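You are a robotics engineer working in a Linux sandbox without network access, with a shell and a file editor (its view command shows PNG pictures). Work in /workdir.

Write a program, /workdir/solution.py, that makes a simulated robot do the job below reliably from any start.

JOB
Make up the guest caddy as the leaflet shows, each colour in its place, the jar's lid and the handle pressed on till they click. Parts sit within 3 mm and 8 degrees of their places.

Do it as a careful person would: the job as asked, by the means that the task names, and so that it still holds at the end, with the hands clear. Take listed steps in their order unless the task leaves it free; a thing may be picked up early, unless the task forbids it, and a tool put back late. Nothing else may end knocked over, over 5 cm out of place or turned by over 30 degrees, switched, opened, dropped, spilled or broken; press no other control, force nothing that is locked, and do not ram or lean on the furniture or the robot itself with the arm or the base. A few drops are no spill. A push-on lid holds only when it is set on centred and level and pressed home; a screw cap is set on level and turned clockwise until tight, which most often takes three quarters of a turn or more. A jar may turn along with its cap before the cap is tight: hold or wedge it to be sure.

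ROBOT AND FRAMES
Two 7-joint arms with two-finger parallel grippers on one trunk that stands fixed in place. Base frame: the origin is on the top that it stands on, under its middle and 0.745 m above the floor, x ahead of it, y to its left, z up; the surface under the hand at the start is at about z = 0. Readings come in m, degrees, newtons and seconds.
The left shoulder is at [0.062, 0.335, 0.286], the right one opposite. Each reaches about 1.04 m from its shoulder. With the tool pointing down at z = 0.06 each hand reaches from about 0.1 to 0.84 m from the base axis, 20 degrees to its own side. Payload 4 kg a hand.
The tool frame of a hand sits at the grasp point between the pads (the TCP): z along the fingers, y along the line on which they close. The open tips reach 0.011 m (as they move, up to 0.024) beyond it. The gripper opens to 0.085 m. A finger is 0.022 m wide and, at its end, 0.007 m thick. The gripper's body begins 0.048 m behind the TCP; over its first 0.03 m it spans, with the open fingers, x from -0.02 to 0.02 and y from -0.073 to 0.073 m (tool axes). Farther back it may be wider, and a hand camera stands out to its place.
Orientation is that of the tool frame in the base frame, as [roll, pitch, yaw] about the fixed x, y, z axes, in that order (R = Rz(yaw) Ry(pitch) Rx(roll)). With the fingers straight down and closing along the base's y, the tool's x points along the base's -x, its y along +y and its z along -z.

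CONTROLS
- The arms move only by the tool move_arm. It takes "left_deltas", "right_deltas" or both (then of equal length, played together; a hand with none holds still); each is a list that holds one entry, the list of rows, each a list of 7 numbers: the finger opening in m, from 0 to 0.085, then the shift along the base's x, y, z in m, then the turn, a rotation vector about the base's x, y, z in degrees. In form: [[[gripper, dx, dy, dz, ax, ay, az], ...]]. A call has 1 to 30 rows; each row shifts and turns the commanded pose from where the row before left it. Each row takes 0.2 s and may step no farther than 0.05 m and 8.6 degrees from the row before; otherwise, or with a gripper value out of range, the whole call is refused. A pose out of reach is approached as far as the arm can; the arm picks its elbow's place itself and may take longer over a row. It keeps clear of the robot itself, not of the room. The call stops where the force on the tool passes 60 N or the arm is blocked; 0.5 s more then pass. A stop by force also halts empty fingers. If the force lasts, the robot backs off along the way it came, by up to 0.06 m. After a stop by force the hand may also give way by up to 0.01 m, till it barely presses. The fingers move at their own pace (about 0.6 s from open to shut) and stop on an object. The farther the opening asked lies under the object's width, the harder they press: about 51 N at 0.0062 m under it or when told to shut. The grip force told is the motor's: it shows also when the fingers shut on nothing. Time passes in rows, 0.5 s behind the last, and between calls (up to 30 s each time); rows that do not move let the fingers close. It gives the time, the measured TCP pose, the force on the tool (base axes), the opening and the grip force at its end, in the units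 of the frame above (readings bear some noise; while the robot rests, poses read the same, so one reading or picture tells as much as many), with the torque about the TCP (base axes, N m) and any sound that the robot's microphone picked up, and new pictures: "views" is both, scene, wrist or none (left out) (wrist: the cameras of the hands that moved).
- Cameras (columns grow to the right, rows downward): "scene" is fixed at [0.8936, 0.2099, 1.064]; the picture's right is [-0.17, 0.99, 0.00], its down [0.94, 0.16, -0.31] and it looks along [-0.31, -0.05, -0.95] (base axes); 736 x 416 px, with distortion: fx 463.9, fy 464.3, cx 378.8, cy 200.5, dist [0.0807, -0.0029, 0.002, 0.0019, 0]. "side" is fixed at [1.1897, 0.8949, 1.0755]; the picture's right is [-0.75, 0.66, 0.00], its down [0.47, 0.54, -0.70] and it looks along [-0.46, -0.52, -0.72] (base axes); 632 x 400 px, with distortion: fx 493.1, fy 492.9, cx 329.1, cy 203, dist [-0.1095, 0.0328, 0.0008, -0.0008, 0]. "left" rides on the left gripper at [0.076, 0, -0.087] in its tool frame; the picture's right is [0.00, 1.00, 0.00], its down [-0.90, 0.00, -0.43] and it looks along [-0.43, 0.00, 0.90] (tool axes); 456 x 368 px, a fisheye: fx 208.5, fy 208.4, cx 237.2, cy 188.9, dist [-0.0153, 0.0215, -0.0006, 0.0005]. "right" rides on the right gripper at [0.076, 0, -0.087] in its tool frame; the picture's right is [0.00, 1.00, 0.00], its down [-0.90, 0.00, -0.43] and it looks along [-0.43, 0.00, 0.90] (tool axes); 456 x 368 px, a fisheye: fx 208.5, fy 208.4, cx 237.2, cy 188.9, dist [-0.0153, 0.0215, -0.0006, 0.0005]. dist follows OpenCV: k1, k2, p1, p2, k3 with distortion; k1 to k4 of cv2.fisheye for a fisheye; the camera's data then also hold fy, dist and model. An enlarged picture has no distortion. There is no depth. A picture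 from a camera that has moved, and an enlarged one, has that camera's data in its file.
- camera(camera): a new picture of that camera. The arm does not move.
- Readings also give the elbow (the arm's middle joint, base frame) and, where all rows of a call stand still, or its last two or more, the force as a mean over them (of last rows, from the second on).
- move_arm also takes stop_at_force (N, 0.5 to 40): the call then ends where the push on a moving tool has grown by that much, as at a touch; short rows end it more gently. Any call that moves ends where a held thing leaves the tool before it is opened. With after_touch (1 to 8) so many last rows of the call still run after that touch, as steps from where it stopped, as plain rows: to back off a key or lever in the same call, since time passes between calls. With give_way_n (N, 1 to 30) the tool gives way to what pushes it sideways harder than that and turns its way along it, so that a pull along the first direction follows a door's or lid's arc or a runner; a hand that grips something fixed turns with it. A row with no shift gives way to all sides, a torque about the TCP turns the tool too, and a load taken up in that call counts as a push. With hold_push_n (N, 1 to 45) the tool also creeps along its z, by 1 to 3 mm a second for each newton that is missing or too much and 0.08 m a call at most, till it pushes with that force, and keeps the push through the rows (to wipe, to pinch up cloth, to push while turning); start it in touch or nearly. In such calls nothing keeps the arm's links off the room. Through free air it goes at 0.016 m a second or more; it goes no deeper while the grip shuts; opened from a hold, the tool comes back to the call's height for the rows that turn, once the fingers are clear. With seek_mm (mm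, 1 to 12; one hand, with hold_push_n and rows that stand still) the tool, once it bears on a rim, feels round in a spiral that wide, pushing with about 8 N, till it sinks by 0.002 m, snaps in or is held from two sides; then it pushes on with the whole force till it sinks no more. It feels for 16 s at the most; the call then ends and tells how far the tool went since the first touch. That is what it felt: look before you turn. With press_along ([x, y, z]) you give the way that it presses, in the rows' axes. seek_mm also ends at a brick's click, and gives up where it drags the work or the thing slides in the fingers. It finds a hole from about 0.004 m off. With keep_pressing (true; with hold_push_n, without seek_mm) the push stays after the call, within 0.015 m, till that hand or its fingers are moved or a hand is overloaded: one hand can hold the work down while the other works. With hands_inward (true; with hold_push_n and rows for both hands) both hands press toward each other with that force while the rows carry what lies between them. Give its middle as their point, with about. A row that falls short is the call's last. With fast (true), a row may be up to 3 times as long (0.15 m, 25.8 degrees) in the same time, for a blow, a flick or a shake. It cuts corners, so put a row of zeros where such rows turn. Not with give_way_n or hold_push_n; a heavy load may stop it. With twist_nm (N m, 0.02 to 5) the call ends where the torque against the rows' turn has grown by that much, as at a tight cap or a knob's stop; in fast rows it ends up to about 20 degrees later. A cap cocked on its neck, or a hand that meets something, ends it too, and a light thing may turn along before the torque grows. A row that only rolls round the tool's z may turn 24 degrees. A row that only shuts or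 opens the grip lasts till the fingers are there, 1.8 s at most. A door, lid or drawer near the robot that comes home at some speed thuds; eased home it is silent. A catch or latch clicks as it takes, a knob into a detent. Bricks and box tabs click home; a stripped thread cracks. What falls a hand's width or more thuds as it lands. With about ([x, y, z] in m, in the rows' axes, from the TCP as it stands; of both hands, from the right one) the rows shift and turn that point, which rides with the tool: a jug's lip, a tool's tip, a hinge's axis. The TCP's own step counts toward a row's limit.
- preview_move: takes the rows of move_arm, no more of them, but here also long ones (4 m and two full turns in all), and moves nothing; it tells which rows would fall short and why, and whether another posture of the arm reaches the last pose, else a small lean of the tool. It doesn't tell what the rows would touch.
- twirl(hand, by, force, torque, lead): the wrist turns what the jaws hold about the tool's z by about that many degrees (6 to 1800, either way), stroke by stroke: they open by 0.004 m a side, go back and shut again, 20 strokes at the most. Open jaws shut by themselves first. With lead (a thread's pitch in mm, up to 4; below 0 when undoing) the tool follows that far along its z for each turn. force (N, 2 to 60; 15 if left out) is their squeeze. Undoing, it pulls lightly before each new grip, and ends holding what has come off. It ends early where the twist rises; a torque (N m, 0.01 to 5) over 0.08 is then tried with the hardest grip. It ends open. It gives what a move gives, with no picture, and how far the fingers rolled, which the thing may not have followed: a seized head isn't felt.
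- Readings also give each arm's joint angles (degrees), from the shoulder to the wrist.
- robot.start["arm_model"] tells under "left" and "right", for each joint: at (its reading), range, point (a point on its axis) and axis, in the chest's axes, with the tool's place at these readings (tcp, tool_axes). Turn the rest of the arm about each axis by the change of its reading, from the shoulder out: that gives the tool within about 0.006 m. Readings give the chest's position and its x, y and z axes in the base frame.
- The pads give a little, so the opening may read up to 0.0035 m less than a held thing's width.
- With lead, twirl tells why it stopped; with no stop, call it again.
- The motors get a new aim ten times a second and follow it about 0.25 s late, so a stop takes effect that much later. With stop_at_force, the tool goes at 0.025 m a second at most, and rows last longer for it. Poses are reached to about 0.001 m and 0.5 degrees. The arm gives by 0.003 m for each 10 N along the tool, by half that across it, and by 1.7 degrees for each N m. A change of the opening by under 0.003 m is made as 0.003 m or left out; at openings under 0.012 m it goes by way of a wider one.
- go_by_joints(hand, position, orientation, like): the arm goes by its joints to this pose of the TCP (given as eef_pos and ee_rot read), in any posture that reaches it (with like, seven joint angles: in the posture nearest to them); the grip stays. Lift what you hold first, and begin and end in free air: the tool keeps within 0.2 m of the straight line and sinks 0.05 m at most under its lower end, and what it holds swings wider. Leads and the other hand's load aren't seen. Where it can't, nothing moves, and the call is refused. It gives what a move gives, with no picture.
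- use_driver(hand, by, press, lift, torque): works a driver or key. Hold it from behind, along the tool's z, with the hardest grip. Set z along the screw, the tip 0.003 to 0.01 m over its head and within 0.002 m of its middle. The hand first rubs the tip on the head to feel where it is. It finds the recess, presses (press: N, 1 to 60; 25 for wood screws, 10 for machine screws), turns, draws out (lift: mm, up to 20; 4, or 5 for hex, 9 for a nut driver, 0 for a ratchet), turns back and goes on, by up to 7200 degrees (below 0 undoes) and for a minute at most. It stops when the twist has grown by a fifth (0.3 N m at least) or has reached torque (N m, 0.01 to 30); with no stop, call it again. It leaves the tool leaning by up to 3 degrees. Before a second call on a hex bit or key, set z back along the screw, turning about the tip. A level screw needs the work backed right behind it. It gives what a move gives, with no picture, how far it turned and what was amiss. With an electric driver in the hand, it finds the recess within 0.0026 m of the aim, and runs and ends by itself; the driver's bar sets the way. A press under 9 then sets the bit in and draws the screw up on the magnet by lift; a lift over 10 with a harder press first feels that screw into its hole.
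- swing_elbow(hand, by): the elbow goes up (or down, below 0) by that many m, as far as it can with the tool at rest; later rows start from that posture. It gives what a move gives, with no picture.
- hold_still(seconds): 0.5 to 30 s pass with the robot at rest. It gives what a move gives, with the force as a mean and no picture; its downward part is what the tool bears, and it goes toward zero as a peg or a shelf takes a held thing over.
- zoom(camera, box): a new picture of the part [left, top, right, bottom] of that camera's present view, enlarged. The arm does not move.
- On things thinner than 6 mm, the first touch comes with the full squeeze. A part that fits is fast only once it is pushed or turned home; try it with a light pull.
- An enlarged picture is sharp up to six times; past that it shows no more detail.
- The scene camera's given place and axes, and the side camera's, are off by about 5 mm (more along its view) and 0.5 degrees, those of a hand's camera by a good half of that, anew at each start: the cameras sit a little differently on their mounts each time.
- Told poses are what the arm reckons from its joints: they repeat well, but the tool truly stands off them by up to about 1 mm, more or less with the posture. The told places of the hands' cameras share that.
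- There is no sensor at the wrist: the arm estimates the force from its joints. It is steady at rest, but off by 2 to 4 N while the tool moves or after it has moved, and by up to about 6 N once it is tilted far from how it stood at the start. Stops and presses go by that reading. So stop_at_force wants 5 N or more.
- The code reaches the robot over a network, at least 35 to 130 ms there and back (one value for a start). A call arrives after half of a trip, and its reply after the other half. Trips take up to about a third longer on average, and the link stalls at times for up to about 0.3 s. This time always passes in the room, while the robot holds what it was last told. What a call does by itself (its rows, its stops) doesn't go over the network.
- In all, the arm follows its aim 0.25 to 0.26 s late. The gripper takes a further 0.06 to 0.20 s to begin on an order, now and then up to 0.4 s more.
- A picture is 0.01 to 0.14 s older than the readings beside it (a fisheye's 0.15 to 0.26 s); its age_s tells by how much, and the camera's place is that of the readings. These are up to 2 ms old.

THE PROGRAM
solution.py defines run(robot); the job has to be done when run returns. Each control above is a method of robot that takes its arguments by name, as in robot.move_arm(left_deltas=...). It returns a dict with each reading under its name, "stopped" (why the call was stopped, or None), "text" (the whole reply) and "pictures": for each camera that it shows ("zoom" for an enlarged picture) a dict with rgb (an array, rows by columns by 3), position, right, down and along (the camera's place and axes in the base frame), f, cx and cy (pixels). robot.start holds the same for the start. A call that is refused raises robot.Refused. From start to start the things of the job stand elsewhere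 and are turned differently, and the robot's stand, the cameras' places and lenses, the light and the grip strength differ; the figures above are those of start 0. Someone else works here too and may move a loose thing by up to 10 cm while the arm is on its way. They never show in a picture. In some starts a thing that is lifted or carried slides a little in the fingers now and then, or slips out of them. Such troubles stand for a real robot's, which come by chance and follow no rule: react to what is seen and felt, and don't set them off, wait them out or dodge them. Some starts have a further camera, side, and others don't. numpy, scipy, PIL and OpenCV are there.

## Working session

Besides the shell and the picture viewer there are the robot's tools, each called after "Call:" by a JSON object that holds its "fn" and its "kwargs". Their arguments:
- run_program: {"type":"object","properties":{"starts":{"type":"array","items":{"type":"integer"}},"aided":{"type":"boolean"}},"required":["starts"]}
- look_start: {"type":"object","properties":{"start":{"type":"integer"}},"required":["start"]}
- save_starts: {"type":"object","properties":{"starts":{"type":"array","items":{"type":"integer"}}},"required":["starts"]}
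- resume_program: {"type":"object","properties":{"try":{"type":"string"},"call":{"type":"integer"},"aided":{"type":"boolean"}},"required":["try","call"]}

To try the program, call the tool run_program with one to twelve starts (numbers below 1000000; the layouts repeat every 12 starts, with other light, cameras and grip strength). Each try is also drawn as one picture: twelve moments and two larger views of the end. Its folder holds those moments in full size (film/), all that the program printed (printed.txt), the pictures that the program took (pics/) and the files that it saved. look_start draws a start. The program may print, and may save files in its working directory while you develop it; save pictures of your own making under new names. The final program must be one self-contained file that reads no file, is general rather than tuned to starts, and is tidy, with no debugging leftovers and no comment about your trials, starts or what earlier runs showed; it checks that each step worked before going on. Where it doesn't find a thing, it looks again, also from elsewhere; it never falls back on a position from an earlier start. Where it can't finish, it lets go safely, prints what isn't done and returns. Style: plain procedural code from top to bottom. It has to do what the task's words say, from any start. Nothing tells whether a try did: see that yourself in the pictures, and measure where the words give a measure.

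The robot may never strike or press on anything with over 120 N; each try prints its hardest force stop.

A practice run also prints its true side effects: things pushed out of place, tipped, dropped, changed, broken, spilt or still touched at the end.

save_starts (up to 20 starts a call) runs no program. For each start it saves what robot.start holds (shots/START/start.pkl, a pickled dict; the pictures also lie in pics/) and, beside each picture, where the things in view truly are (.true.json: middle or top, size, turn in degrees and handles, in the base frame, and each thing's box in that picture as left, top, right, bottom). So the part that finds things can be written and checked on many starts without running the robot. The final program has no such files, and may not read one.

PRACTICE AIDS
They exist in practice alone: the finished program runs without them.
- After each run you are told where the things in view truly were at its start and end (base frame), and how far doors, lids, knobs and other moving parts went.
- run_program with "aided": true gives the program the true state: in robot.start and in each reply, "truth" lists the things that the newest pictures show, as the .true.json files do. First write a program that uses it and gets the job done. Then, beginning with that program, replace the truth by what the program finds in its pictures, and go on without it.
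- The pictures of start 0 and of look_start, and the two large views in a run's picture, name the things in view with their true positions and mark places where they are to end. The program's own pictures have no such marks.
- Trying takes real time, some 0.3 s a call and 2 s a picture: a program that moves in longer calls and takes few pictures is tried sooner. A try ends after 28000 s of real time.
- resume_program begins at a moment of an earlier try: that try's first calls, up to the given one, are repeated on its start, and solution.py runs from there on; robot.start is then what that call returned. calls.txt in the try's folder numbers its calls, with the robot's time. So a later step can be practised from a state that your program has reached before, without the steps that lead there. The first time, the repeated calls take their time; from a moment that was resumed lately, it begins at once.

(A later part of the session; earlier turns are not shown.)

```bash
    return best_of((mark + 0.02 * pose[2, 2], pose) for mark, pose in findings)


def find_again(part):
    """Looks for a part that is not where it was: nearby first, then all over, from one camera after another."""
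    mark, pose = (0.0, None) if part.pose is None else look_round(part, middle_of(part))
    if mark < 0.7:
        use(None)
        far_mark, far_pose = search(part, far_views(*TABLE), *TABLE)
        if far_mark > SURE and tilt_of(far_pose) < 10:
            mark, pose = far_mark, far_pose
        elif far_mark > 0.45:
            mark, pose = best_of([(mark, pose), look_round(part, carry(far_pose, bounds(SHAPES[part.kind])[0]))])
    for x, y in ((x, y) for y in (0.36, 0.18, 0, -0.18, -0.36) for x in (-0.09, 0.08)):
        if mark < SEEN:
            mark, pose = look_round(part, carry(state.tray, (x, y, 0)))
    part.pose, part.sure = pose if mark > SEEN else None, True
    note('find_again', part.name, mark, part.pose is not None and step_between(np.eye(4), inverse(state.tray) @ part.pose) / (MM, MM, MM, 1, 1, 1))


def notice_moves(without):
    """Follows up the loose parts that someone has moved. Returns whether there were any."""
    hand, moved = state.working, False
    cameras = [far_views(*TABLE), [look(hand)]]
    for part in state.parts:
        if part is without or part.done or part.pose is None or part.stand is not None:
            continue
        corners = box_round(SHAPES[part.kind], part.pose, -0.004)
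        seeing = [views for views in cameras if np.any([in_sight(view, corners) for view in views], 0).mean() > 0.7]
        if not seeing or any(judge(part, part.pose, views, (4, 4, 2, 0, 0, 3))[0] > 0.7 for views in seeing):
            continue
        middle = carry(inverse(state.tray), middle_of(part))[:2]
        mark, pose = best_of(search(part, views, middle - 0.12, middle + 0.12, [np.eye(4)]) for views in cameras)
        note('  doubted', part.name, mark, pose is not None and step_between(part.pose, pose) / (MM, MM, MM, 1, 1, 1))
        if mark > 0.72 and np.abs(box_round(SHAPES[part.kind], pose, 0).mean(0) - corners.mean(0)).max() > 0.005:
            part.pose, moved = pose, True
    return moved


def measure_in_hand(part):
    """Measures how the part sits between the pads, where it may have slid or swung. Returns by how many degrees."""
    hand, shape = part.hand, SHAPES[part.kind]
    tool = tool_pose(hand)
    pivot, cover, before = tool @ frame(z=tip_of(part.width) - 0.009), models_near(tool, part), tool @ part.in_hand
    view = look_at(hand, box_round(shape, before, 0.012))
    pose, support = fit(shape, before, [view], (3, 2, 3, 1.8, 3, 1.5), pivot, cover)
    tries = [((3, 2, 20, 1.8, 6, 1.5), 0)] * (support < 0.88)
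    tries += [((8, 2, 20, 2, 14, 2), swing) for swing in (0, -22, 22, -45, 45, -68, 68, -90, 90)]
    for doubt, swing in tries:
        if doubt[0] > 3 and support > 0.7:
            break
        if doubt[0] > 3 and swing == 0:
            view = look_at(hand, pivot[:3, 3] + CORNERS * bounds(shape)[1].max() * 1.3)
        rough = pivot @ turned(1, swing) @ inverse(pivot) @ before
        found = fit(shape, rough, [view], doubt, pivot, cover)
        pose, support = found if found[1] > support + 0.08 else (pose, support)
    if support > SEEN:
        part.in_hand = inverse(tool) @ pose
    return np.linalg.norm(turn_between(before, tool @ part.in_hand))


def measure_host(part):
    """Measures the tray, or the part that takes this one, with the camera of the hand that brings it."""
    hand, host = part.hand, part.host
    shape, pose = (SHAPES[host.kind], host.pose) if host else (SHAPES["tray"], state.tray)
    cover = [model for model in standing_models(host) if model[0] is not shape or host]
    cover.append((SHAPES[part.kind], tool_pose(hand) @ part.in_hand))
    view = look_at(hand, box_round(shape, pose, 0.004))
    pose, support = fit(shape, pose, [view], (3.5, 3.5, 1.5, 0.3, 0.3, 1.5 if host else 0.7), cover=cover)
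    if support > SEEN and host:
        host.pose = pose
    elif support > SEEN:
        state.tray = pose


def in_place(part, proud=2.0):
    """Whether the part was seen at its place, standing at most so many mm too high."""
    if part.pose is None or part.hand or not part.sure:
        return False
    middle = frame(*bounds(SHAPES[part.kind])[0])
    misses = [step_between(goal_of(part) @ turn @ middle, part.pose @ middle) for turn in symmetries(part.kind)]
    return any(np.abs(miss[:2]).max() < 2.6 * MM and -3 * MM < miss[2] < proud * MM
               and np.linalg.norm(miss[3:]) < (9 if part.kind in ROUND else 6) for miss in misses)
E
python3 - <<'E'
def cut(s,a,b,new):
    i=s.index(a); j=s.index(b,i+1) if b else len(s); return s[:i]+new+s[j:]
s=open('/workdir/src/50_job.py').read()
s=cut(s,'TRIES = 12','# ---------------------------------------------------------------- the job','''CLICKS = ("lid", "handle")
TRIES = 14


def overhang(part, tool, opening):
    """How far the part reaches up between the fingers, from their tips."""
    return tip_of(opening) - carry(inverse(tool) @ part.pose, frame_points(SHAPES[part.kind]))[:, 2].min()


def feels(hand, part):
    return width_of(hand) > 2.5 * MM and state.now[hand + "_finger_force"] > (0.8 if part.kind == "carton" else 3)


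def close_on(hand, part, width):
    """Shuts the jaws on the part. A carton is only just squeezed, and more only if it is not felt."""
    for more in np.arange(0, 3.1, 0.5) if part.kind == "carton" else [0]:
        if more:
            set_opening(hand, width + 4 * MM)
        set_opening(hand, width - (SQUEEZE.get(part.kind, 7) + more) * MM)
        note('grip', width_of(hand) / MM, state.now[hand + '_finger_force'])
        if feels(hand, part):
            return -4.5 * MM < width_of(hand) - width < 1.5 * MM
    return False


def grip(plan):
    """Measures the part from close by and shuts the jaws on it. Returns whether the hand has it."""
    hand, part = plan.hand, plan.part
    use(hand)
    planned = part.pose @ plan.grasp
    over = overhang(part, planned, plan.width)
    state.opening[hand] = plan.opening
    travel(hand, backed(planned, over + 0.035))
    pause(hand)
    if not look_closely(part, (6, 6, 3, 1.5, 1.5, 25 if part.kind == "brush" else 4), (25, 25, 4, 3, 3, 20)):
        return False
    if part.stand is not None and np.linalg.norm((part.pose - part.stand)[:3, 3]) < 0.006 and tilt_of(part.pose) < 3:
        part.stand = frame(*part.pose[:2, 3], MAT_Z, yaw_of(part.pose))
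    grasp = part.pose @ plan.grasp
    if np.abs(step_between(planned, grasp) / (4 * MM, 4 * MM, 4 * MM, 4, 4, 4)).max() > 1:
        return False
    if not part.hand and notice_moves(part):
        return False
    follow(hand, [backed(grasp, over + 0.008)])
    settle(hand, backed(grasp, over + 0.008), 0.4)
    stop = creep(hand, grasp[:3, 3] - tool_pose(hand)[:3, 3], 7)
    miss = step_between(np.eye(4), inverse(grasp) @ tool_pose(hand))
    if stop and miss[2] < -2 * MM or not close_on(hand, part, plan.width):
        set_opening(hand, plan.opening)
        draw(hand, -(over + 0.02) * grasp[:3, 2])
        part.sure = False
        return False
    part.hand, part.width = hand, plan.width
    part.in_hand = inverse(plan.grasp @ stepped(np.eye(4), miss * (1, 0, 1, 0, 1, 0)))
    return True


def still_held(part):
    """Whether the hand still has the part; if not, it is taken to lie somewhere under the hand."""
    if part.hand and not feels(part.hand, part):
        part.pose, part.hand, part.sure = tool_pose(part.hand) @ part.in_hand, None, False
        note('LOST', part.name, step_between(np.eye(4), inverse(state.tray) @ part.pose) / (MM, MM, MM, 1, 1, 1))
    return part.hand is not None


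def let_go(part):
    """Opens the jaws, draws the hand off the part and measures where that has come to stand."""
    hand, tool = part.hand, tool_pose(part.hand)
    part.pose, part.hand = tool @ part.in_hand, None
    set_opening(hand, release_opening(part.width))
    draw(hand, -(overhang(part, tool, part.width) + 0.03) * tool[:3, 2])
    pause(hand)
    look_closely(part, (1.2, 1.2, 1.2, 1, 1, 1), (4, 4, 8, 3, 3, 4))


def put(part, goal, final):
    """Brings the held part over the goal, lines it up by sight and lowers it. It stays in the hand if that fails."""
    hand, turn = part.hand, inverse(goal_of(part)) @ goal
    entry = ENTRY[part.kind] * MM if final else 0.03 if part.stand is not None else 0.008
    travel(hand, raised(goal @ inverse(part.in_hand), entry + 0.022))
    for attempt in range(3):
        pause(hand)
        if not still_held(part) or measure_in_hand(part) > 14:
            return
        if final:
            measure_host(part)
            goal = goal_of(part) @ turn
        tool = goal @ inverse(part.in_hand)
        settle(hand, raised(tool, entry + 0.008), 0.25 if entry > 0.01 or final else 0.8)
        creep(hand, -UP * (tool_pose(hand)[2, 3] - tool[2, 3] + 1.8 * MM), 7 if final else 5)
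        short = tool_pose(hand)[2, 3] - tool[2, 3]
        if final and "divider" in part.kind and 0.8 * MM < short < 16.3 * MM:
            note('put', part.name, 'short', short / MM)
            creep(hand, -UP * (short + 5 * MM), 16)
            short = min(tool_pose(hand)[2, 3] - tool[2, 3], 0)
        note('put', part.name, 'short', short / MM, 'off', step_between(tool, tool_pose(hand)) / (MM, MM, MM, 1, 1, 1), state.now[hand + '_force'])
        if not still_held(part):
            return
        if short < (9 if part.kind in CLICKS or attempt or not final else 3) * MM:
            return let_go(part)
        draw(hand, UP * (entry + 0.015 - short))


def put_aside(part):
    """Gets the held part out of the hand: upright on a rest if it can, else as it hangs, down onto free mat."""
    hand = part.hand
    for _ in range(2):
        way = SimpleNamespace(part=part, pose=tool_pose(hand) @ part.in_hand, hand=hand, grasp=inverse(part.in_hand),
                              width=part.width, rank=0, taking=10)
        spins = symmetries("bottle" if part.kind == "brush" else part.kind)
        plan = next(filter(None, (best_plan([way], [rest @ turn for turn in spins], "rest") for rest in rests(part))), None)
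        if plan:
            put(part, plan.goal, False)
        if not part.hand:
            return
    tools = [pointing_down(*spot_[:2, 3], 0.16, bearing(hand, spot_[:3, 3]) - 180) for spot_ in free_spots(part)]
    tools = [tool for tool in tools if reaches(hand, tool)]
    if tools:
        travel(hand, tools[0])
    creep(hand, -UP * min(0.3, tool_pose(hand)[2, 3] - MAT_Z - tip_of(part.width) - 2 * MM), 5)
    let_go(part)


def hand_over(part):
    """Holds the part out upright for the other hand, which takes it from above. Returns that hand's plan, or None."""
    giver = part.hand
    taker, offering = HANDS[giver == "left"], offering_pose(giver)
    upright = pointing_down(*offering[:3, 3], 180)
    travel(giver, upright)
    follow(giver, [offering])
    pause(giver)
    for _ in range(4):
        if not still_held(part):
            break
        measure_in_hand(part)
        part.pose = tool_pose(giver) @ part.in_hand
        use(taker)
        plan = ferry_plan(part, [taker]) or direct_plan(part, part.pose, [taker])
        note('plan over', plan and (plan.purpose, plan.merit, plan.grasp[:3, 3]))
        if plan and grip(plan):
            set_opening(giver, 0.055)
            draw(giver, -0.05 * offering[:3, 2])
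            follow(giver, [backed(offering, 0.25), frame(*-0.3 * offering[:3, 2]) @ upright])
            state.working = giver
            use(taker)
            return plan
    if state.working == taker:
        travel(taker, parking_pose(taker))
    state.working = giver
    follow(giver, [upright])
    return None


def carry_out(plan):
    """Takes the plan's part and puts it where the plan says. The hand is empty afterward."""
    part = plan.part
    if not grip(plan):
        return
    state.clicks = 0
    draw(plan.hand, 0.04 * UP)
    if still_held(part) and plan.purpose == "offer":
        plan = hand_over(part)
    if still_held(part) and plan:
        put(part, plan.goal, plan.purpose == "place")
    if still_held(part):
        put_aside(part)


def press_home(part):
    """Presses on the part's middle with shut fingers, harder and harder, till it clicks or bottoms out.

    The arm yields outward as it pushes, so each step takes that back, and it leaves the way it came.
    """
    hand = state.working
    top = carry(part.pose, (0, 0, sum(bounds(SHAPES[part.kind]))[2]))
    tool = pointing_down(*top[:2], top[2] + tip_of(0), yaw_of(tool_pose(hand)))
    state.opening[hand] = 0
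    follow(hand, [raised(tool, 0.03)])
    pause(hand)
    settle(hand, raised(tool, 0.008), 0.5)
    idle = np.array(state.now[hand + "_force"])
    creep(hand, -0.012 * UP, 5)
    outward = np.array([np.cos(bearing(hand, top) * DEG), np.sin(bearing(hand, top) * DEG)])
    steps = []
    while len(steps) < 22:
        force = state.now[hand + "_force"] - idle
        note('press', force, step_between(tool, tool_pose(hand)) / (MM, MM, MM, 1, 1, 1), state.clicks)
        if force[2] > (30 if part.kind not in CLICKS else 8 if state.clicks else 52):
            break
        back = top[:2] - tool_pose(hand)[:2, 3] + 0.15 * MM * force[:2] - 0.8 * MM * outward
        steps.append(np.r_[np.clip(back, -2.5 * MM, 2.5 * MM), -2.2 * MM, 0, 0, 0])
        if send(hand, [steps[-1], np.zeros(6)]):
            break
    send(hand, [-step for step in steps[::-1]] + [np.r_[0.005 * UP, 0, 0, 0]] * 5)
    set_opening(hand, OPEN)
    look_closely(part, (3, 3, 4, 2, 2, 1), (3, 3, 16, 4, 4, 1))


def seat(part):
    """Presses home a part that sits at its place and needs it. Returns whether the part is now as it should be."""
    if part.kind in CLICKS:
        if in_place(part, 8):
            press_home(part)
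            return state.clicks > 0
        return False
    if "divider" in part.kind and not in_place(part) and in_place(part, 16):
        press_home(part)
    return in_place(part, 2.6)


def do_step(part):
    """Puts one part in its place; where it takes that, by way of a rest or after clearing a neighbour."""
    for _ in range(TRIES):
        for other in state.parts:
            if not other.sure or other is part and part.pose is None:
                find_again(other)
        if part.pose is None:
            raise Stuck(f"the {part.name} was not found")
        if not seat(part):
            plan = own_plan(part) or clearing_plan(part)
            if not plan:
                raise Stuck(f"there is no way to take the {part.name}")
            note('plan', plan.part.name, plan.purpose, plan.hand, plan.width, plan.opening, plan.merit)
            carry_out(plan)
            continue
        goal = goal_of(part)
        askew = 0 if part.kind in ROUND else (yaw_of(part.pose) - yaw_of(goal) + 90) % 180 - 90
        note('PLACE', part.name, True, step_between(goal, part.pose)[:3] / MM, 'in tray', (inverse(state.tray) @ part.pose)[:3, 3] / MM)
        part.pose, part.done = frame(*part.pose[:2, 3], goal[2, 3], yaw_of(goal) + askew), True
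        return
    raise Stuck(f"the {part.name} does not go into its place")


''')
s=s.replace('''pose=None, hand=None,
                                      done=False, place''','''pose=None, stand=None,
                                      hand=None, sure=True, done=False, place''')
s=s.replace('state.mat_tints, state.stands, state.least_height = {}, [], 0.16','state.mat_tints, state.least_height = {}, 0.16')
s=cut(s,'''        part.pose = search(part, views, *TABLE)''','def run(','''        mark, pose = search(part, views, *TABLE)
        part.pose = pose if mark > SEEN else None
        note('found', part.name, mark, part.pose is not None and (inverse(state.tray) @ part.pose)[:3, 3] / MM)
    for part in state.parts:
        if part.pose is None:
            find_again(part)
    for kind in ("short divider", "bottle block"):
        first, second = [part for part in state.parts if part.kind == kind]
        if first.pose is not None and second.pose is not None and (inverse(state.tray) @ (first.pose - second.pose))[1, 3] > 0:
            first.pose, second.pose = second.pose, first.pose
    for part in state.parts:
        if part.kind in STANDS and part.pose is not None and tilt_of(part.pose) < 10:
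            part.stand = frame(*part.pose[:2, 3], MAT_Z, yaw_of(part.pose))
    state.least_height = MAT_Z + 0.02


''')
open('/workdir/src/50_job.py','w').write(s)
E
cd /workdir; python3 dev/build.py; python3 -m pyflakes dev/sol.py | grep -v "'note'"
```

```text
python3.13: No module named pyflakes
```

```bash
cd /workdir && ls && wc -l src/* dev/*.py
```

```text
dev
pics
runs
shots
solution.py
src
start0
   286 src/10_shapes.py
   179 src/20_vision.py
   304 src/25_find.py
   298 src/30_motion.py
   195 src/40_plan.py
   130 src/45_look.py
   324 src/50_job.py
    57 dev/base.py
     7 dev/build.py
    10 dev/colconf.py
    28 dev/colstat.py
    13 dev/dbg.py
     2 dev/ed.py
     8 dev/fits.py
   116 dev/geo.py
    16 dev/ld.py
    39 dev/m1.py
    24 dev/m2.py
    27 dev/m3.py
    24 dev/m4.py
    10 dev/mont.py
    12 dev/rf.py
    32 dev/sm.py
  1716 dev/sol.py
    24 dev/sv.py
    12 dev/t1.py
    27 dev/t_col.py
     9 dev/t_dish.py
    21 dev/t_fit.py
    14 dev/t_jar.py
    12 dev/t_leaf.py
    30 dev/t_plan.py
    17 dev/t_spot.py
    22 dev/t_survey.py
     7 dev/t_tray.py
    14 dev/tri.py
     6 dev/truth.py
    20 dev/w_fine.py
    76 dev/w_log.py
    26 dev/w_survey.py
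  4194 total
```

```bash
cd /workdir && cat src/10_shapes.py
```

```text
"""Makes up the guest caddy in the order of its leaflet.

Every part has a small model of its edges. The parts are found by colour, measured by fitting
the model to enlarged pictures, measured again in the hand, and lowered in under force watch.
The tray's frame has its origin on the mat under the tray's middle, x toward the front row,
y along the tray. A part's frame has its origin in the middle of its underside.
"""
from itertools import accumulate
from types import SimpleNamespace

import cv2
import numpy as np
from scipy.ndimage import map_coordinates
from scipy.optimize import least_squares
from scipy.spatial import cKDTree
from scipy.spatial.transform import Rotation

MM = 0.001
DEG = np.pi / 180
HANDS = ("left", "right")
SHOULDER = {"left": np.array([0.062, 0.335, 0.286]), "right": np.array([0.062, -0.335, 0.286])}
UPPER_ARM, FOREARM, HAND_LENGTH = 0.421, 0.314, 0.307
ARM_REACH = 0.705
OPEN = 0.085
MAT_Z = 0.012
FLOOR = 5.5

state = SimpleNamespace()


class Stuck(Exception):
    """The job cannot go on."""


# ---------------------------------------------------------------- frames

def frame(x=0.0, y=0.0, z=0.0, yaw=0.0):
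    pose = np.eye(4)
    pose[:3, :3] = Rotation.from_euler("z", yaw, degrees=True).as_matrix()
    pose[:3, 3] = x, y, z
    return pose


def twist(six):
    """The pose that shifts by six[:3] and turns by the rotation vector six[3:]."""
    pose = np.eye(4)
    pose[:3, :3] = Rotation.from_rotvec(six[3:]).as_matrix()
    pose[:3, 3] = six[:3]
    return pose


def turned(axis, degrees):
    return twist(np.r_[0, 0, 0, np.eye(3)[axis] * degrees * DEG])


def inverse(pose):
    return np.linalg.inv(pose)


def carry(pose, points):
    return np.asarray(points) @ pose[:3, :3].T + pose[:3, 3]


def raised(pose, height):
    return frame(z=height) @ pose


def backed(pose, distance):
    return pose @ frame(z=-distance)


def yaw_of(pose):
    """Heading of a pose, taken from its y axis, which is level for parts and tools alike."""
    return np.degrees(np.arctan2(-pose[0, 1], pose[1, 1]))


def tilt_of(pose):
    return np.degrees(np.arccos(np.clip(pose[2, 2], -1, 1)))


def turn_between(start, end):
    return Rotation.from_matrix(end[:3, :3] @ start[:3, :3].T).as_rotvec(degrees=True)


def pointing_down(x, y, z, yaw):
    return frame(x, y, z, yaw) @ turned(1, 180)


# ---------------------------------------------------------------- models, in mm

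def block(middle, half, edges=True):
    return ("box" if edges else "mass", np.array(middle) * MM, np.array(half) * MM)


def rod(middle, radius, half, axis=2, ends=False):
    return ("drum" if ends else "rod", np.array(middle) * MM, radius * MM, half * MM, axis)


def line(start, end):
    return ("line", np.array(start) * MM, np.array(end) * MM)


def ring(middle, radius):
    return ("ring", np.array(middle) * MM, radius * MM)


def rectangle(a, b, z):
    return [edge for s in (-1, 1) for edge in (line((s * a, -b, z), (s * a, b, z)),
                                               line((-a, s * b, z), (a, s * b, z)))]


def tray_shape():
    shape = rectangle(73.5, 130.9, 30) + rectangle(64.85, 122.1, 30) + rectangle(64.55, 121.8, 4.8)
    for s in (-1, 1):
        shape += [block((s * 69.1, 0, 15), (4.4, 130.9, 15), False),
                  block((0, s * 126.4, 15), (73.5, 4.5, 15), False),
                  rod((0, s * 138.5, 17), 7.5, 11.5), ring((0, s * 138.5, 30.6), 7.5),
                  ring((0, s * 138.5, 30.6), 6), ring((0, s * 138.5, 28.9), 4.6)]
        for side in (-3.7, 3.7):
            shape.append(line((side, s * 122, 30), (side, s * 126, 30)))
            shape += [line((s * 64.8, y + side, 30), (s * 68.8, y + side, 30)) for y in (-33.2, 33.2)]
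    return shape


def divider_shape(half_length, notches, low, high):
    shape = [block((0, 0, 17), (2.9, half_length, 16.9))]
    for y in [notch + side for notch in notches for side in (-3.7, 3.7)]:
        shape += [line((x, y, low), (x, y, high)) for x in (-2.9, 2.9)]
        shape += [line((-2.9, y, z), (2.9, y, z)) for z in (low, high)]
    return shape


def holder_shape(half_length, hole_y, hole_radius):
    holes = [ring((0, s * hole_y, 43.8), hole_radius) for s in (-1, 1)]
    return [block((0, 0, 22), (28.9, half_length, 21.9))] + holes


def soap_shape(radius=6.5):
    core = np.array([20, 31, 11]) - radius
    shape = []
    for k in range(3):
        u, v = np.eye(3)[(k + 1) % 3], np.eye(3)[(k + 2) % 3]
        shape.append(block((0, 0, 11), core + radius * np.eye(3)[k], False))
        shape += [rod((a * u + b * v) * core + (0, 0, 11), radius, core[k], k) for a in (-1, 1) for b in (-1, 1)]
    return shape


def handle_shape():
    shape = [rod((0, 0, 126), 9, 50, 1, True)]
    for s in (-1, 1):
        shape += [rod((0, s * 138.5, 53), 4, 53), rod((0, s * 85, 125), 4, 35, 1),
                  block((0, s * 130, 116), (4, 10, 10), False)]
    return shape


SHAPES = {
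    "tray": tray_shape(),
    "long divider": divider_shape(124.4, (-33.2, 33.2), 17, 33.9),
    "short divider": divider_shape(67.4, (0,), 0.1, 17),
    "bottle block": holder_shape(40.9, 19.75, 15),
    "brush block": holder_shape(28.4, 15, 6.2),
    "dish": [block((0, 0, 22), (28.9, 40.9, 21.9))] + rectangle(23, 34, 43.9),
    "bottle": [rod((0, 0, 31.3), 13.5, 31, 2, True), rod((0, 0, 75.3), 11, 8, 2, True),
               rod((0, 0, 65), 10, 3)],
    "brush": [rod((0, 0, 48), 4.9, 48), block((0, 0, 115), (2.1, 4.6, 12.8)),
              block((6.35, 0, 115.8), (4.2, 4.05, 10))],
    "jar": [rod((0, 0, 25.4), 27.85, 25.1, 2, True), rod((0, 0, 54.4), 24.8, 4.05),
            ring((0, 0, 58.45), 24.8), ring((0, 0, 58.45), 22.7)],
    "lid": [rod((0, 0, 6.6), 27.45, 6.5, 2, True), ring((0, 0, 14.9), 26.1)],
    "soap": soap_shape(),
    "carton": [block((0, 0, 35), (27.5, 20, 34.9))],
    "handle": handle_shape(),
}

# What holds a part where it first stands, and stays there.
STANDS = {
    "tray": [block((a * 70, b * 126, 6), (12, 14, 6)) for a in (-1, 1) for b in (-1, 1)],
    "long divider": [block((0, s * 92, 6), (9.5, 7, 6)) for s in (-1, 1)],
    "short divider": [block((0, s * 47, 6), (9.5, 7, 6)) for s in (-1, 1)],
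    "brush": [rod((0, 0, 15), 11, 15)],
    "handle": [rod((0, s * 138.5, 13), 10, 13) for s in (-1, 1)],
}


def tip_of(opening):
    """How far the finger tips reach beyond the TCP: they swing on an arc."""
    return np.sqrt(0.0575 ** 2 - (0.037 - (0.0854 - opening) / 2) ** 2) - 0.033


def gripper_shape(opening):
    """Boxes round the fingers, knuckles, body, camera and wrist, in the tool's frame."""
    pad, tip = opening / MM / 2, tip_of(opening) / MM
    spans = [(-20, 20, -65, 65, -90, -52), (-40, 40, -40, 40, -150, -63),
             (40, 100, -24, 24, -125, -72), (-48, 48, -48, 48, -320, -130)]
    for low, high, depth, x in ((0, 13, 7.5, 11), (13, 24, 11, 11), (24, 38, 17, 14), (38, 62, 32, 20)):
        inner = pad + (3 if low >= 38 else 0)
        spans += [(-x, x, *sorted((s * inner, s * (pad + depth))), tip - high, tip - low) for s in (-1, 1)]
    spans = np.array(spans, float)
    return [block((s[::2] + s[1::2]) / 2, (s[1::2] - s[::2]) / 2, False) for s in spans]


def extent(piece):
    """Middle and half sizes of the box round a solid piece of a model; None for a mere edge."""
    if piece[0] in ("box", "mass"):
        return piece[1], piece[2]
    if piece[0] in ("rod", "drum"):
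        return piece[1], np.where(np.arange(3) == piece[4], piece[3], piece[2])
    return None


CORNERS = np.array([(a, b, c) for a in (-1, 1) for b in (-1, 1) for c in (-1, 1)])


def bounds(shape):
    """Middle and half sizes of the box round a whole model."""
    corners = np.vstack([e[0] + CORNERS * e[1] for e in map(extent, shape) if e])
    return (corners.max(0) + corners.min(0)) / 2, (corners.max(0) - corners.min(0)) / 2


def middle_of(part):
    return carry(part.pose, bounds(SHAPES[part.kind])[0])


def outline(shape, eye, step):
    """Points on the edges and silhouettes of a model as seen from eye, and the edges' directions."""
    points, directions = [], []

    def add_line(start, end):
        length = np.linalg.norm(end - start)
        count = max(min(6, int(length / (0.9 * MM)) + 1), int(length / step))
        margin = min(0.2, 0.0015 / length)
        points.append(start + np.linspace(margin, 1 - margin, count)[:, None] * (end - start))
        directions.append(np.tile((end - start) / length, (count, 1)))

    def add_ring(middle, radius, k):
        u, v = np.eye(3)[(k + 1) % 3], np.eye(3)[(k + 2) % 3]
        angle = np.linspace(0, 2 * np.pi, max(16, int(2 * np.pi * radius / step)), endpoint=False)[:, None]
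        points.append(middle + radius * (np.cos(angle) * u + np.sin(angle) * v))
        directions.append(np.cos(angle) * v - np.sin(angle) * u)

    for kind, first, *rest in shape:
        if kind == "line":
            add_line(first, rest[0])
        elif kind == "ring":
            add_ring(first, rest[0], 2)
        elif kind == "box":
            for k in range(3):
                for corner in CORNERS[CORNERS[:, k] < 0]:
                    add_line(first + corner * rest[0], first + (corner + 2 * np.eye(3)[k]) * rest[0])
        elif kind in ("rod", "drum"):
            radius, half, k = rest
            axis = np.eye(3)[k]
            toward = (eye - first) * (1 - axis)
            distance = np.linalg.norm(toward)
            for s in (-1, 1):
                if kind == "drum":
                    add_ring(first + s * half * axis, radius, k)
                if distance > radius:
                    near = radius / distance
                    flank = radius * (near * toward + s * np.sqrt(1 - near ** 2) * np.cross(axis, toward)) / distance
                    add_line(first + flank - half * axis, first + flank + half * axis)
    return np.vstack(points), np.vstack(directions)


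def hidden_by(shape, pose, eye, points, swell=-0.3 * MM):
    """Which of the points lie behind a model at that pose, as seen from eye."""
    back = inverse(pose)
    eye = carry(back, eye)
    rays = carry(back, points) - eye
    rays[np.abs(rays) < 1e-9] = 1e-9
    hidden = np.zeros(len(rays), bool)
    for piece in shape:
        if not extent(piece):
            continue
        middle, half = extent(piece)
        origin = eye - middle
        a, b = (-half - swell - origin) / rays, (half + swell - origin) / rays
        enter, leave = np.minimum(a, b).max(1), np.maximum(a, b).min(1)
        if piece[0] in ("rod", "drum"):
            flat = np.arange(3) != piece[4]
            square, mixed = (rays[:, flat] ** 2).sum(1), rays[:, flat] @ origin[flat]
            root = np.sqrt(np.maximum(mixed ** 2 - square * (origin[flat] @ origin[flat] - (piece[2] + swell) ** 2), 0))
            enter, leave = np.maximum(enter, (-mixed - root) / square), np.minimum(leave, (root - mixed) / square)
        hidden |= (enter < leave) & (enter < 1) & (leave > 0)
    return hidden
```

```bash
cd /workdir && cat src/20_vision.py
```

```text
# ---------------------------------------------------------------- pictures

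def told_pose(picture):
    pose = np.eye(4)
    u, _, vt = np.linalg.svd(np.array([picture["right"], picture["down"], picture["along"]]).T)
    pose[:3, :3], pose[:3, 3] = u @ vt, picture["position"]
    return pose


def make_view(camera, picture):
    """A picture with its camera's corrected pose and the hands that may stand in its way."""
    rgb = np.asarray(picture["rgb"], np.float32)
    told = told_pose(picture)
    return SimpleNamespace(camera=camera, lens=picture, told=told, pose=told @ state.mount[camera],
                           soft=cv2.GaussianBlur(16 * np.sqrt(rgb + 8), (0, 0), 0.8),
                           hands=[(gripper_shape(width_of(h)), tool_pose(h), h) for h in HANDS])


def project(lens, pose, points):
    """Pixels of points for a camera at that pose; far outside the picture for points behind it."""
    local = (np.asarray(points) - pose[:3, 3]) @ pose[:3, :3]
    ahead = np.maximum(local[..., 2], 1e-4)
    x, y = local[..., 0] / ahead, local[..., 1] / ahead
    square = x * x + y * y
    if lens.get("model") == "fisheye":
        radius = np.sqrt(square) + 1e-9
        angle = np.arctan(radius)
        scale = angle * np.polyval([*lens["dist"][::-1], 1], angle ** 2) / radius
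        x, y = x * scale, y * scale
    elif lens.get("model") == "radial":
        k1, k2, p1, p2, k3 = lens["dist"]
        scale = np.polyval([k3, k2, k1, 1], np.minimum(square, 2))
        x, y = (x * scale + 2 * p1 * x * y + p2 * (square + 2 * x * x),
                y * scale + p1 * (square + 2 * y * y) + 2 * p2 * x * y)
    return np.stack([lens["f"] * x + lens["cx"] - 0.5, lens.get("fy", lens["f"]) * y + lens["cy"] - 0.5], -1)


def pixels_at(view, image, points):
    """The picture's values at a two-dimensional array of points."""
    where = np.clip(project(view.lens, view.pose, points), -1e4, 1e4).astype(np.float32)
    return cv2.remap(image, where[..., 0], where[..., 1], cv2.INTER_LINEAR, borderMode=cv2.BORDER_REPLICATE)


def in_sight(view, points, cover=()):
    """Which points lie in the picture and behind neither a hand nor one of the covering models."""
    where = project(view.lens, view.pose, points)
    seen = ((where > 3) & (where < np.array(view.soft.shape[1::-1]) - 4)).all(1)
    if view.lens.get("model") == "fisheye":
        seen &= np.hypot(*(where - (view.lens["cx"], view.lens["cy"])).T) < 1.08 * view.lens["f"]
    for shape, pose, hand in view.hands:
        own = hand == view.camera
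        pieces = shape[:1] + shape[4:] if own else shape
        seen[seen] = ~hidden_by(pieces, pose, view.pose[:3, 3], points[seen], (0.5 if own else 6) * MM)
    for shape, pose in cover:
        seen[seen] = ~hidden_by(shape, pose, view.pose[:3, 3], points[seen])
    return seen


def ask(control, **arguments):
    """Calls one of the robot's controls. Keeps its readings and counts the clicks that it heard."""
    reply = getattr(state.robot, control)(**arguments)
    state.now = state.now | reply
    state.clicks += any(sound in reply["text"].partition("heard:")[2] for sound in ("snap", "click"))


def look(camera):
    ask("camera", camera=camera)
    return make_view(camera, state.now["pictures"][camera])


def look_at(camera, points):
    """An enlarged picture round the points; the whole picture if they are out of its field."""
    lens = state.robot.start["pictures"][camera]
    told = tool_pose(camera) @ state.seat[camera] if camera in HANDS else told_pose(lens)
    where = project(lens, told @ state.mount[camera], points)
    size = np.array(lens["rgb"].shape[1::-1])
    low, high = np.clip(where.min(0) - 2, 0, size), np.clip(where.max(0) + 2, 0, size)
    if (high - low).min() < 4:
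        return look(camera)
    grow = np.maximum(size.max() / 6 - (high - low), 0) / 2
    box = np.r_[np.maximum(low - grow, 0), np.minimum(high + grow, size)]
    ask("zoom", camera=camera, box=box.tolist())
    return make_view(camera, state.now["pictures"]["zoom"])


def box_round(shape, pose, margin):
    middle, half = bounds(shape)
    return carry(pose, middle + CORNERS * (half + margin))


# ---------------------------------------------------------------- fitting a model to pictures

STEPS = 41


def edge_profiles(shape, pose, views, reach, cover):
    """Edge strength across the model's visible edges, up to reach to either side of each point.

    Returns the points, the directions of search, the profiles and each point's size of a pixel.
    """
    found = []
    spacing = max(1.5 * MM, bounds(shape)[1].max() / 30)
    for view in views:
        eye = view.pose[:3, 3]
        points, along = outline(shape, carry(inverse(pose), eye), spacing)
        points, along = carry(pose, points), along @ pose[:3, :3].T
        rays = points - eye
        across = np.cross(rays, along)
        lean = np.linalg.norm(across, axis=1) / np.linalg.norm(rays, axis=1)
        keep = (lean > 0.15) & in_sight(view, points, [(shape, pose), *cover])
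        if not keep.any():
            continue
        points, along, across, lean = points[keep], along[keep], across[keep], lean[keep]
        across /= np.linalg.norm(across, axis=1)[:, None]
        shift = project(view.lens, view.pose, points + 1e-4 * across) - project(view.lens, view.pose, points)
        pixel = 1e-4 / np.linalg.norm(shift, axis=1)
        stride = np.maximum(pixel, reach / (STEPS // 2))[:, None, None] * 0.7
        grid = points[:, None] + np.linspace(-reach, reach, STEPS)[:, None] * across[:, None]
        slide = np.minimum(2.5 * pixel / lean, 1.5 * MM)[:, None, None] * along[:, None]
        change = sum(s * pixels_at(view, view.soft, grid + s * stride * across[:, None] + k * slide)
                     for s in (-1, 1) for k in (-1, 0, 1))
        found.append((points, across, np.linalg.norm(change, axis=2) / 3, pixel))
    return [np.concatenate(column) for column in zip(*found)]


def fit(shape, pose, views, doubt, axes=None, cover=()):
    """Fits a model's pose to the edges in the views.

    doubt is how far the pose may be off: three shifts (mm) and three turns (degrees), in the
    axes and about the origin of the frame axes (by default level, at the model's middle).
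    Returns the pose and the share of the visible outline that lies on an edge.
    """
    doubt = np.array(doubt) * np.repeat([MM, DEG], 3) + 1e-7
    middle, half = bounds(shape)
    axes = frame(*carry(pose, middle)) if axes is None else axes
    start, moved = inverse(axes) @ pose, np.zeros(6)
    draws = np.random.default_rng(0).uniform(-1, 1, (1500, 6))
    draws *= np.linspace(0, 1, len(draws))[:, None] ** 0.2
    spread = max(doubt[:3].max(), doubt[3:].max() * half.max())
    scales = [0.5 ** k for k in range(7) if spread * 0.5 ** k > 0.7 * MM]
    support = 0.0
    for scale in scales + [0, 0, 0]:
        reach = max(1.5 * spread * scale, 1.6 * MM)
        profiles = edge_profiles(shape, pose, views, reach, cover)
        if not profiles or len(profiles[0]) < 12:
            return pose, 0.0
        points, across, strength, pixel = profiles
        across = across @ axes[:3, :3]
        effect = np.c_[across, np.cross(carry(inverse(axes), points) - moved[:3], across)]
        level = strength / (strength + 10)
        rows = np.arange(len(points))
        if scale:
            some = rows[::1 + len(rows) // 500]
            level = cv2.GaussianBlur(level, (0, 1), 1.5)
            step = np.zeros(6)
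            for share in (1, 0.5, 0.25):
                tries = step + draws * doubt * scale * share
                index = np.rint((tries @ effect[some].T / reach + 1) * (STEPS // 2)).astype(int)
                score = level[some, np.clip(index, 0, STEPS - 1)].mean(1)
                step = tries[np.argmax(score - 0.01 * (((moved + tries) / doubt) ** 2).sum(1))]
        else:
            offsets = np.linspace(-reach, reach, STEPS)
            peaks = (strength >= np.roll(strength, 1, 1)) & (strength > np.roll(strength, -1, 1))
            peaks[:, [0, -1]] = False
            slack = np.maximum(pixel, 0.25 * MM)
            best = (peaks * level * np.exp(-0.5 * (offsets / (slack[:, None] + 0.4 * MM)) ** 2)).argmax(1)
            real = peaks[rows, best] & (strength[rows, best] > 4)
            weight, step = real * level[rows, best] / slack ** 2, np.zeros(6)
            for _ in range(4):
                miss = offsets[best] - effect @ step
                trust = weight / (1 + (miss / slack) ** 2) / 10
                normal = effect.T @ (effect * trust[:, None]) + np.diag(4 / doubt ** 2)
                step = np.linalg.solve(normal, effect.T @ (trust * offsets[best]) - 4 * moved / doubt ** 2)
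            support = np.mean(real & (np.abs(miss) < slack + 0.15 * MM))
        turn = Rotation.from_rotvec(step[3:]) * Rotation.from_rotvec(moved[3:])
        moved = np.r_[moved[:3] + step[:3], turn.as_rotvec()]
        pose = axes @ twist(moved) @ start
    return pose, support
```

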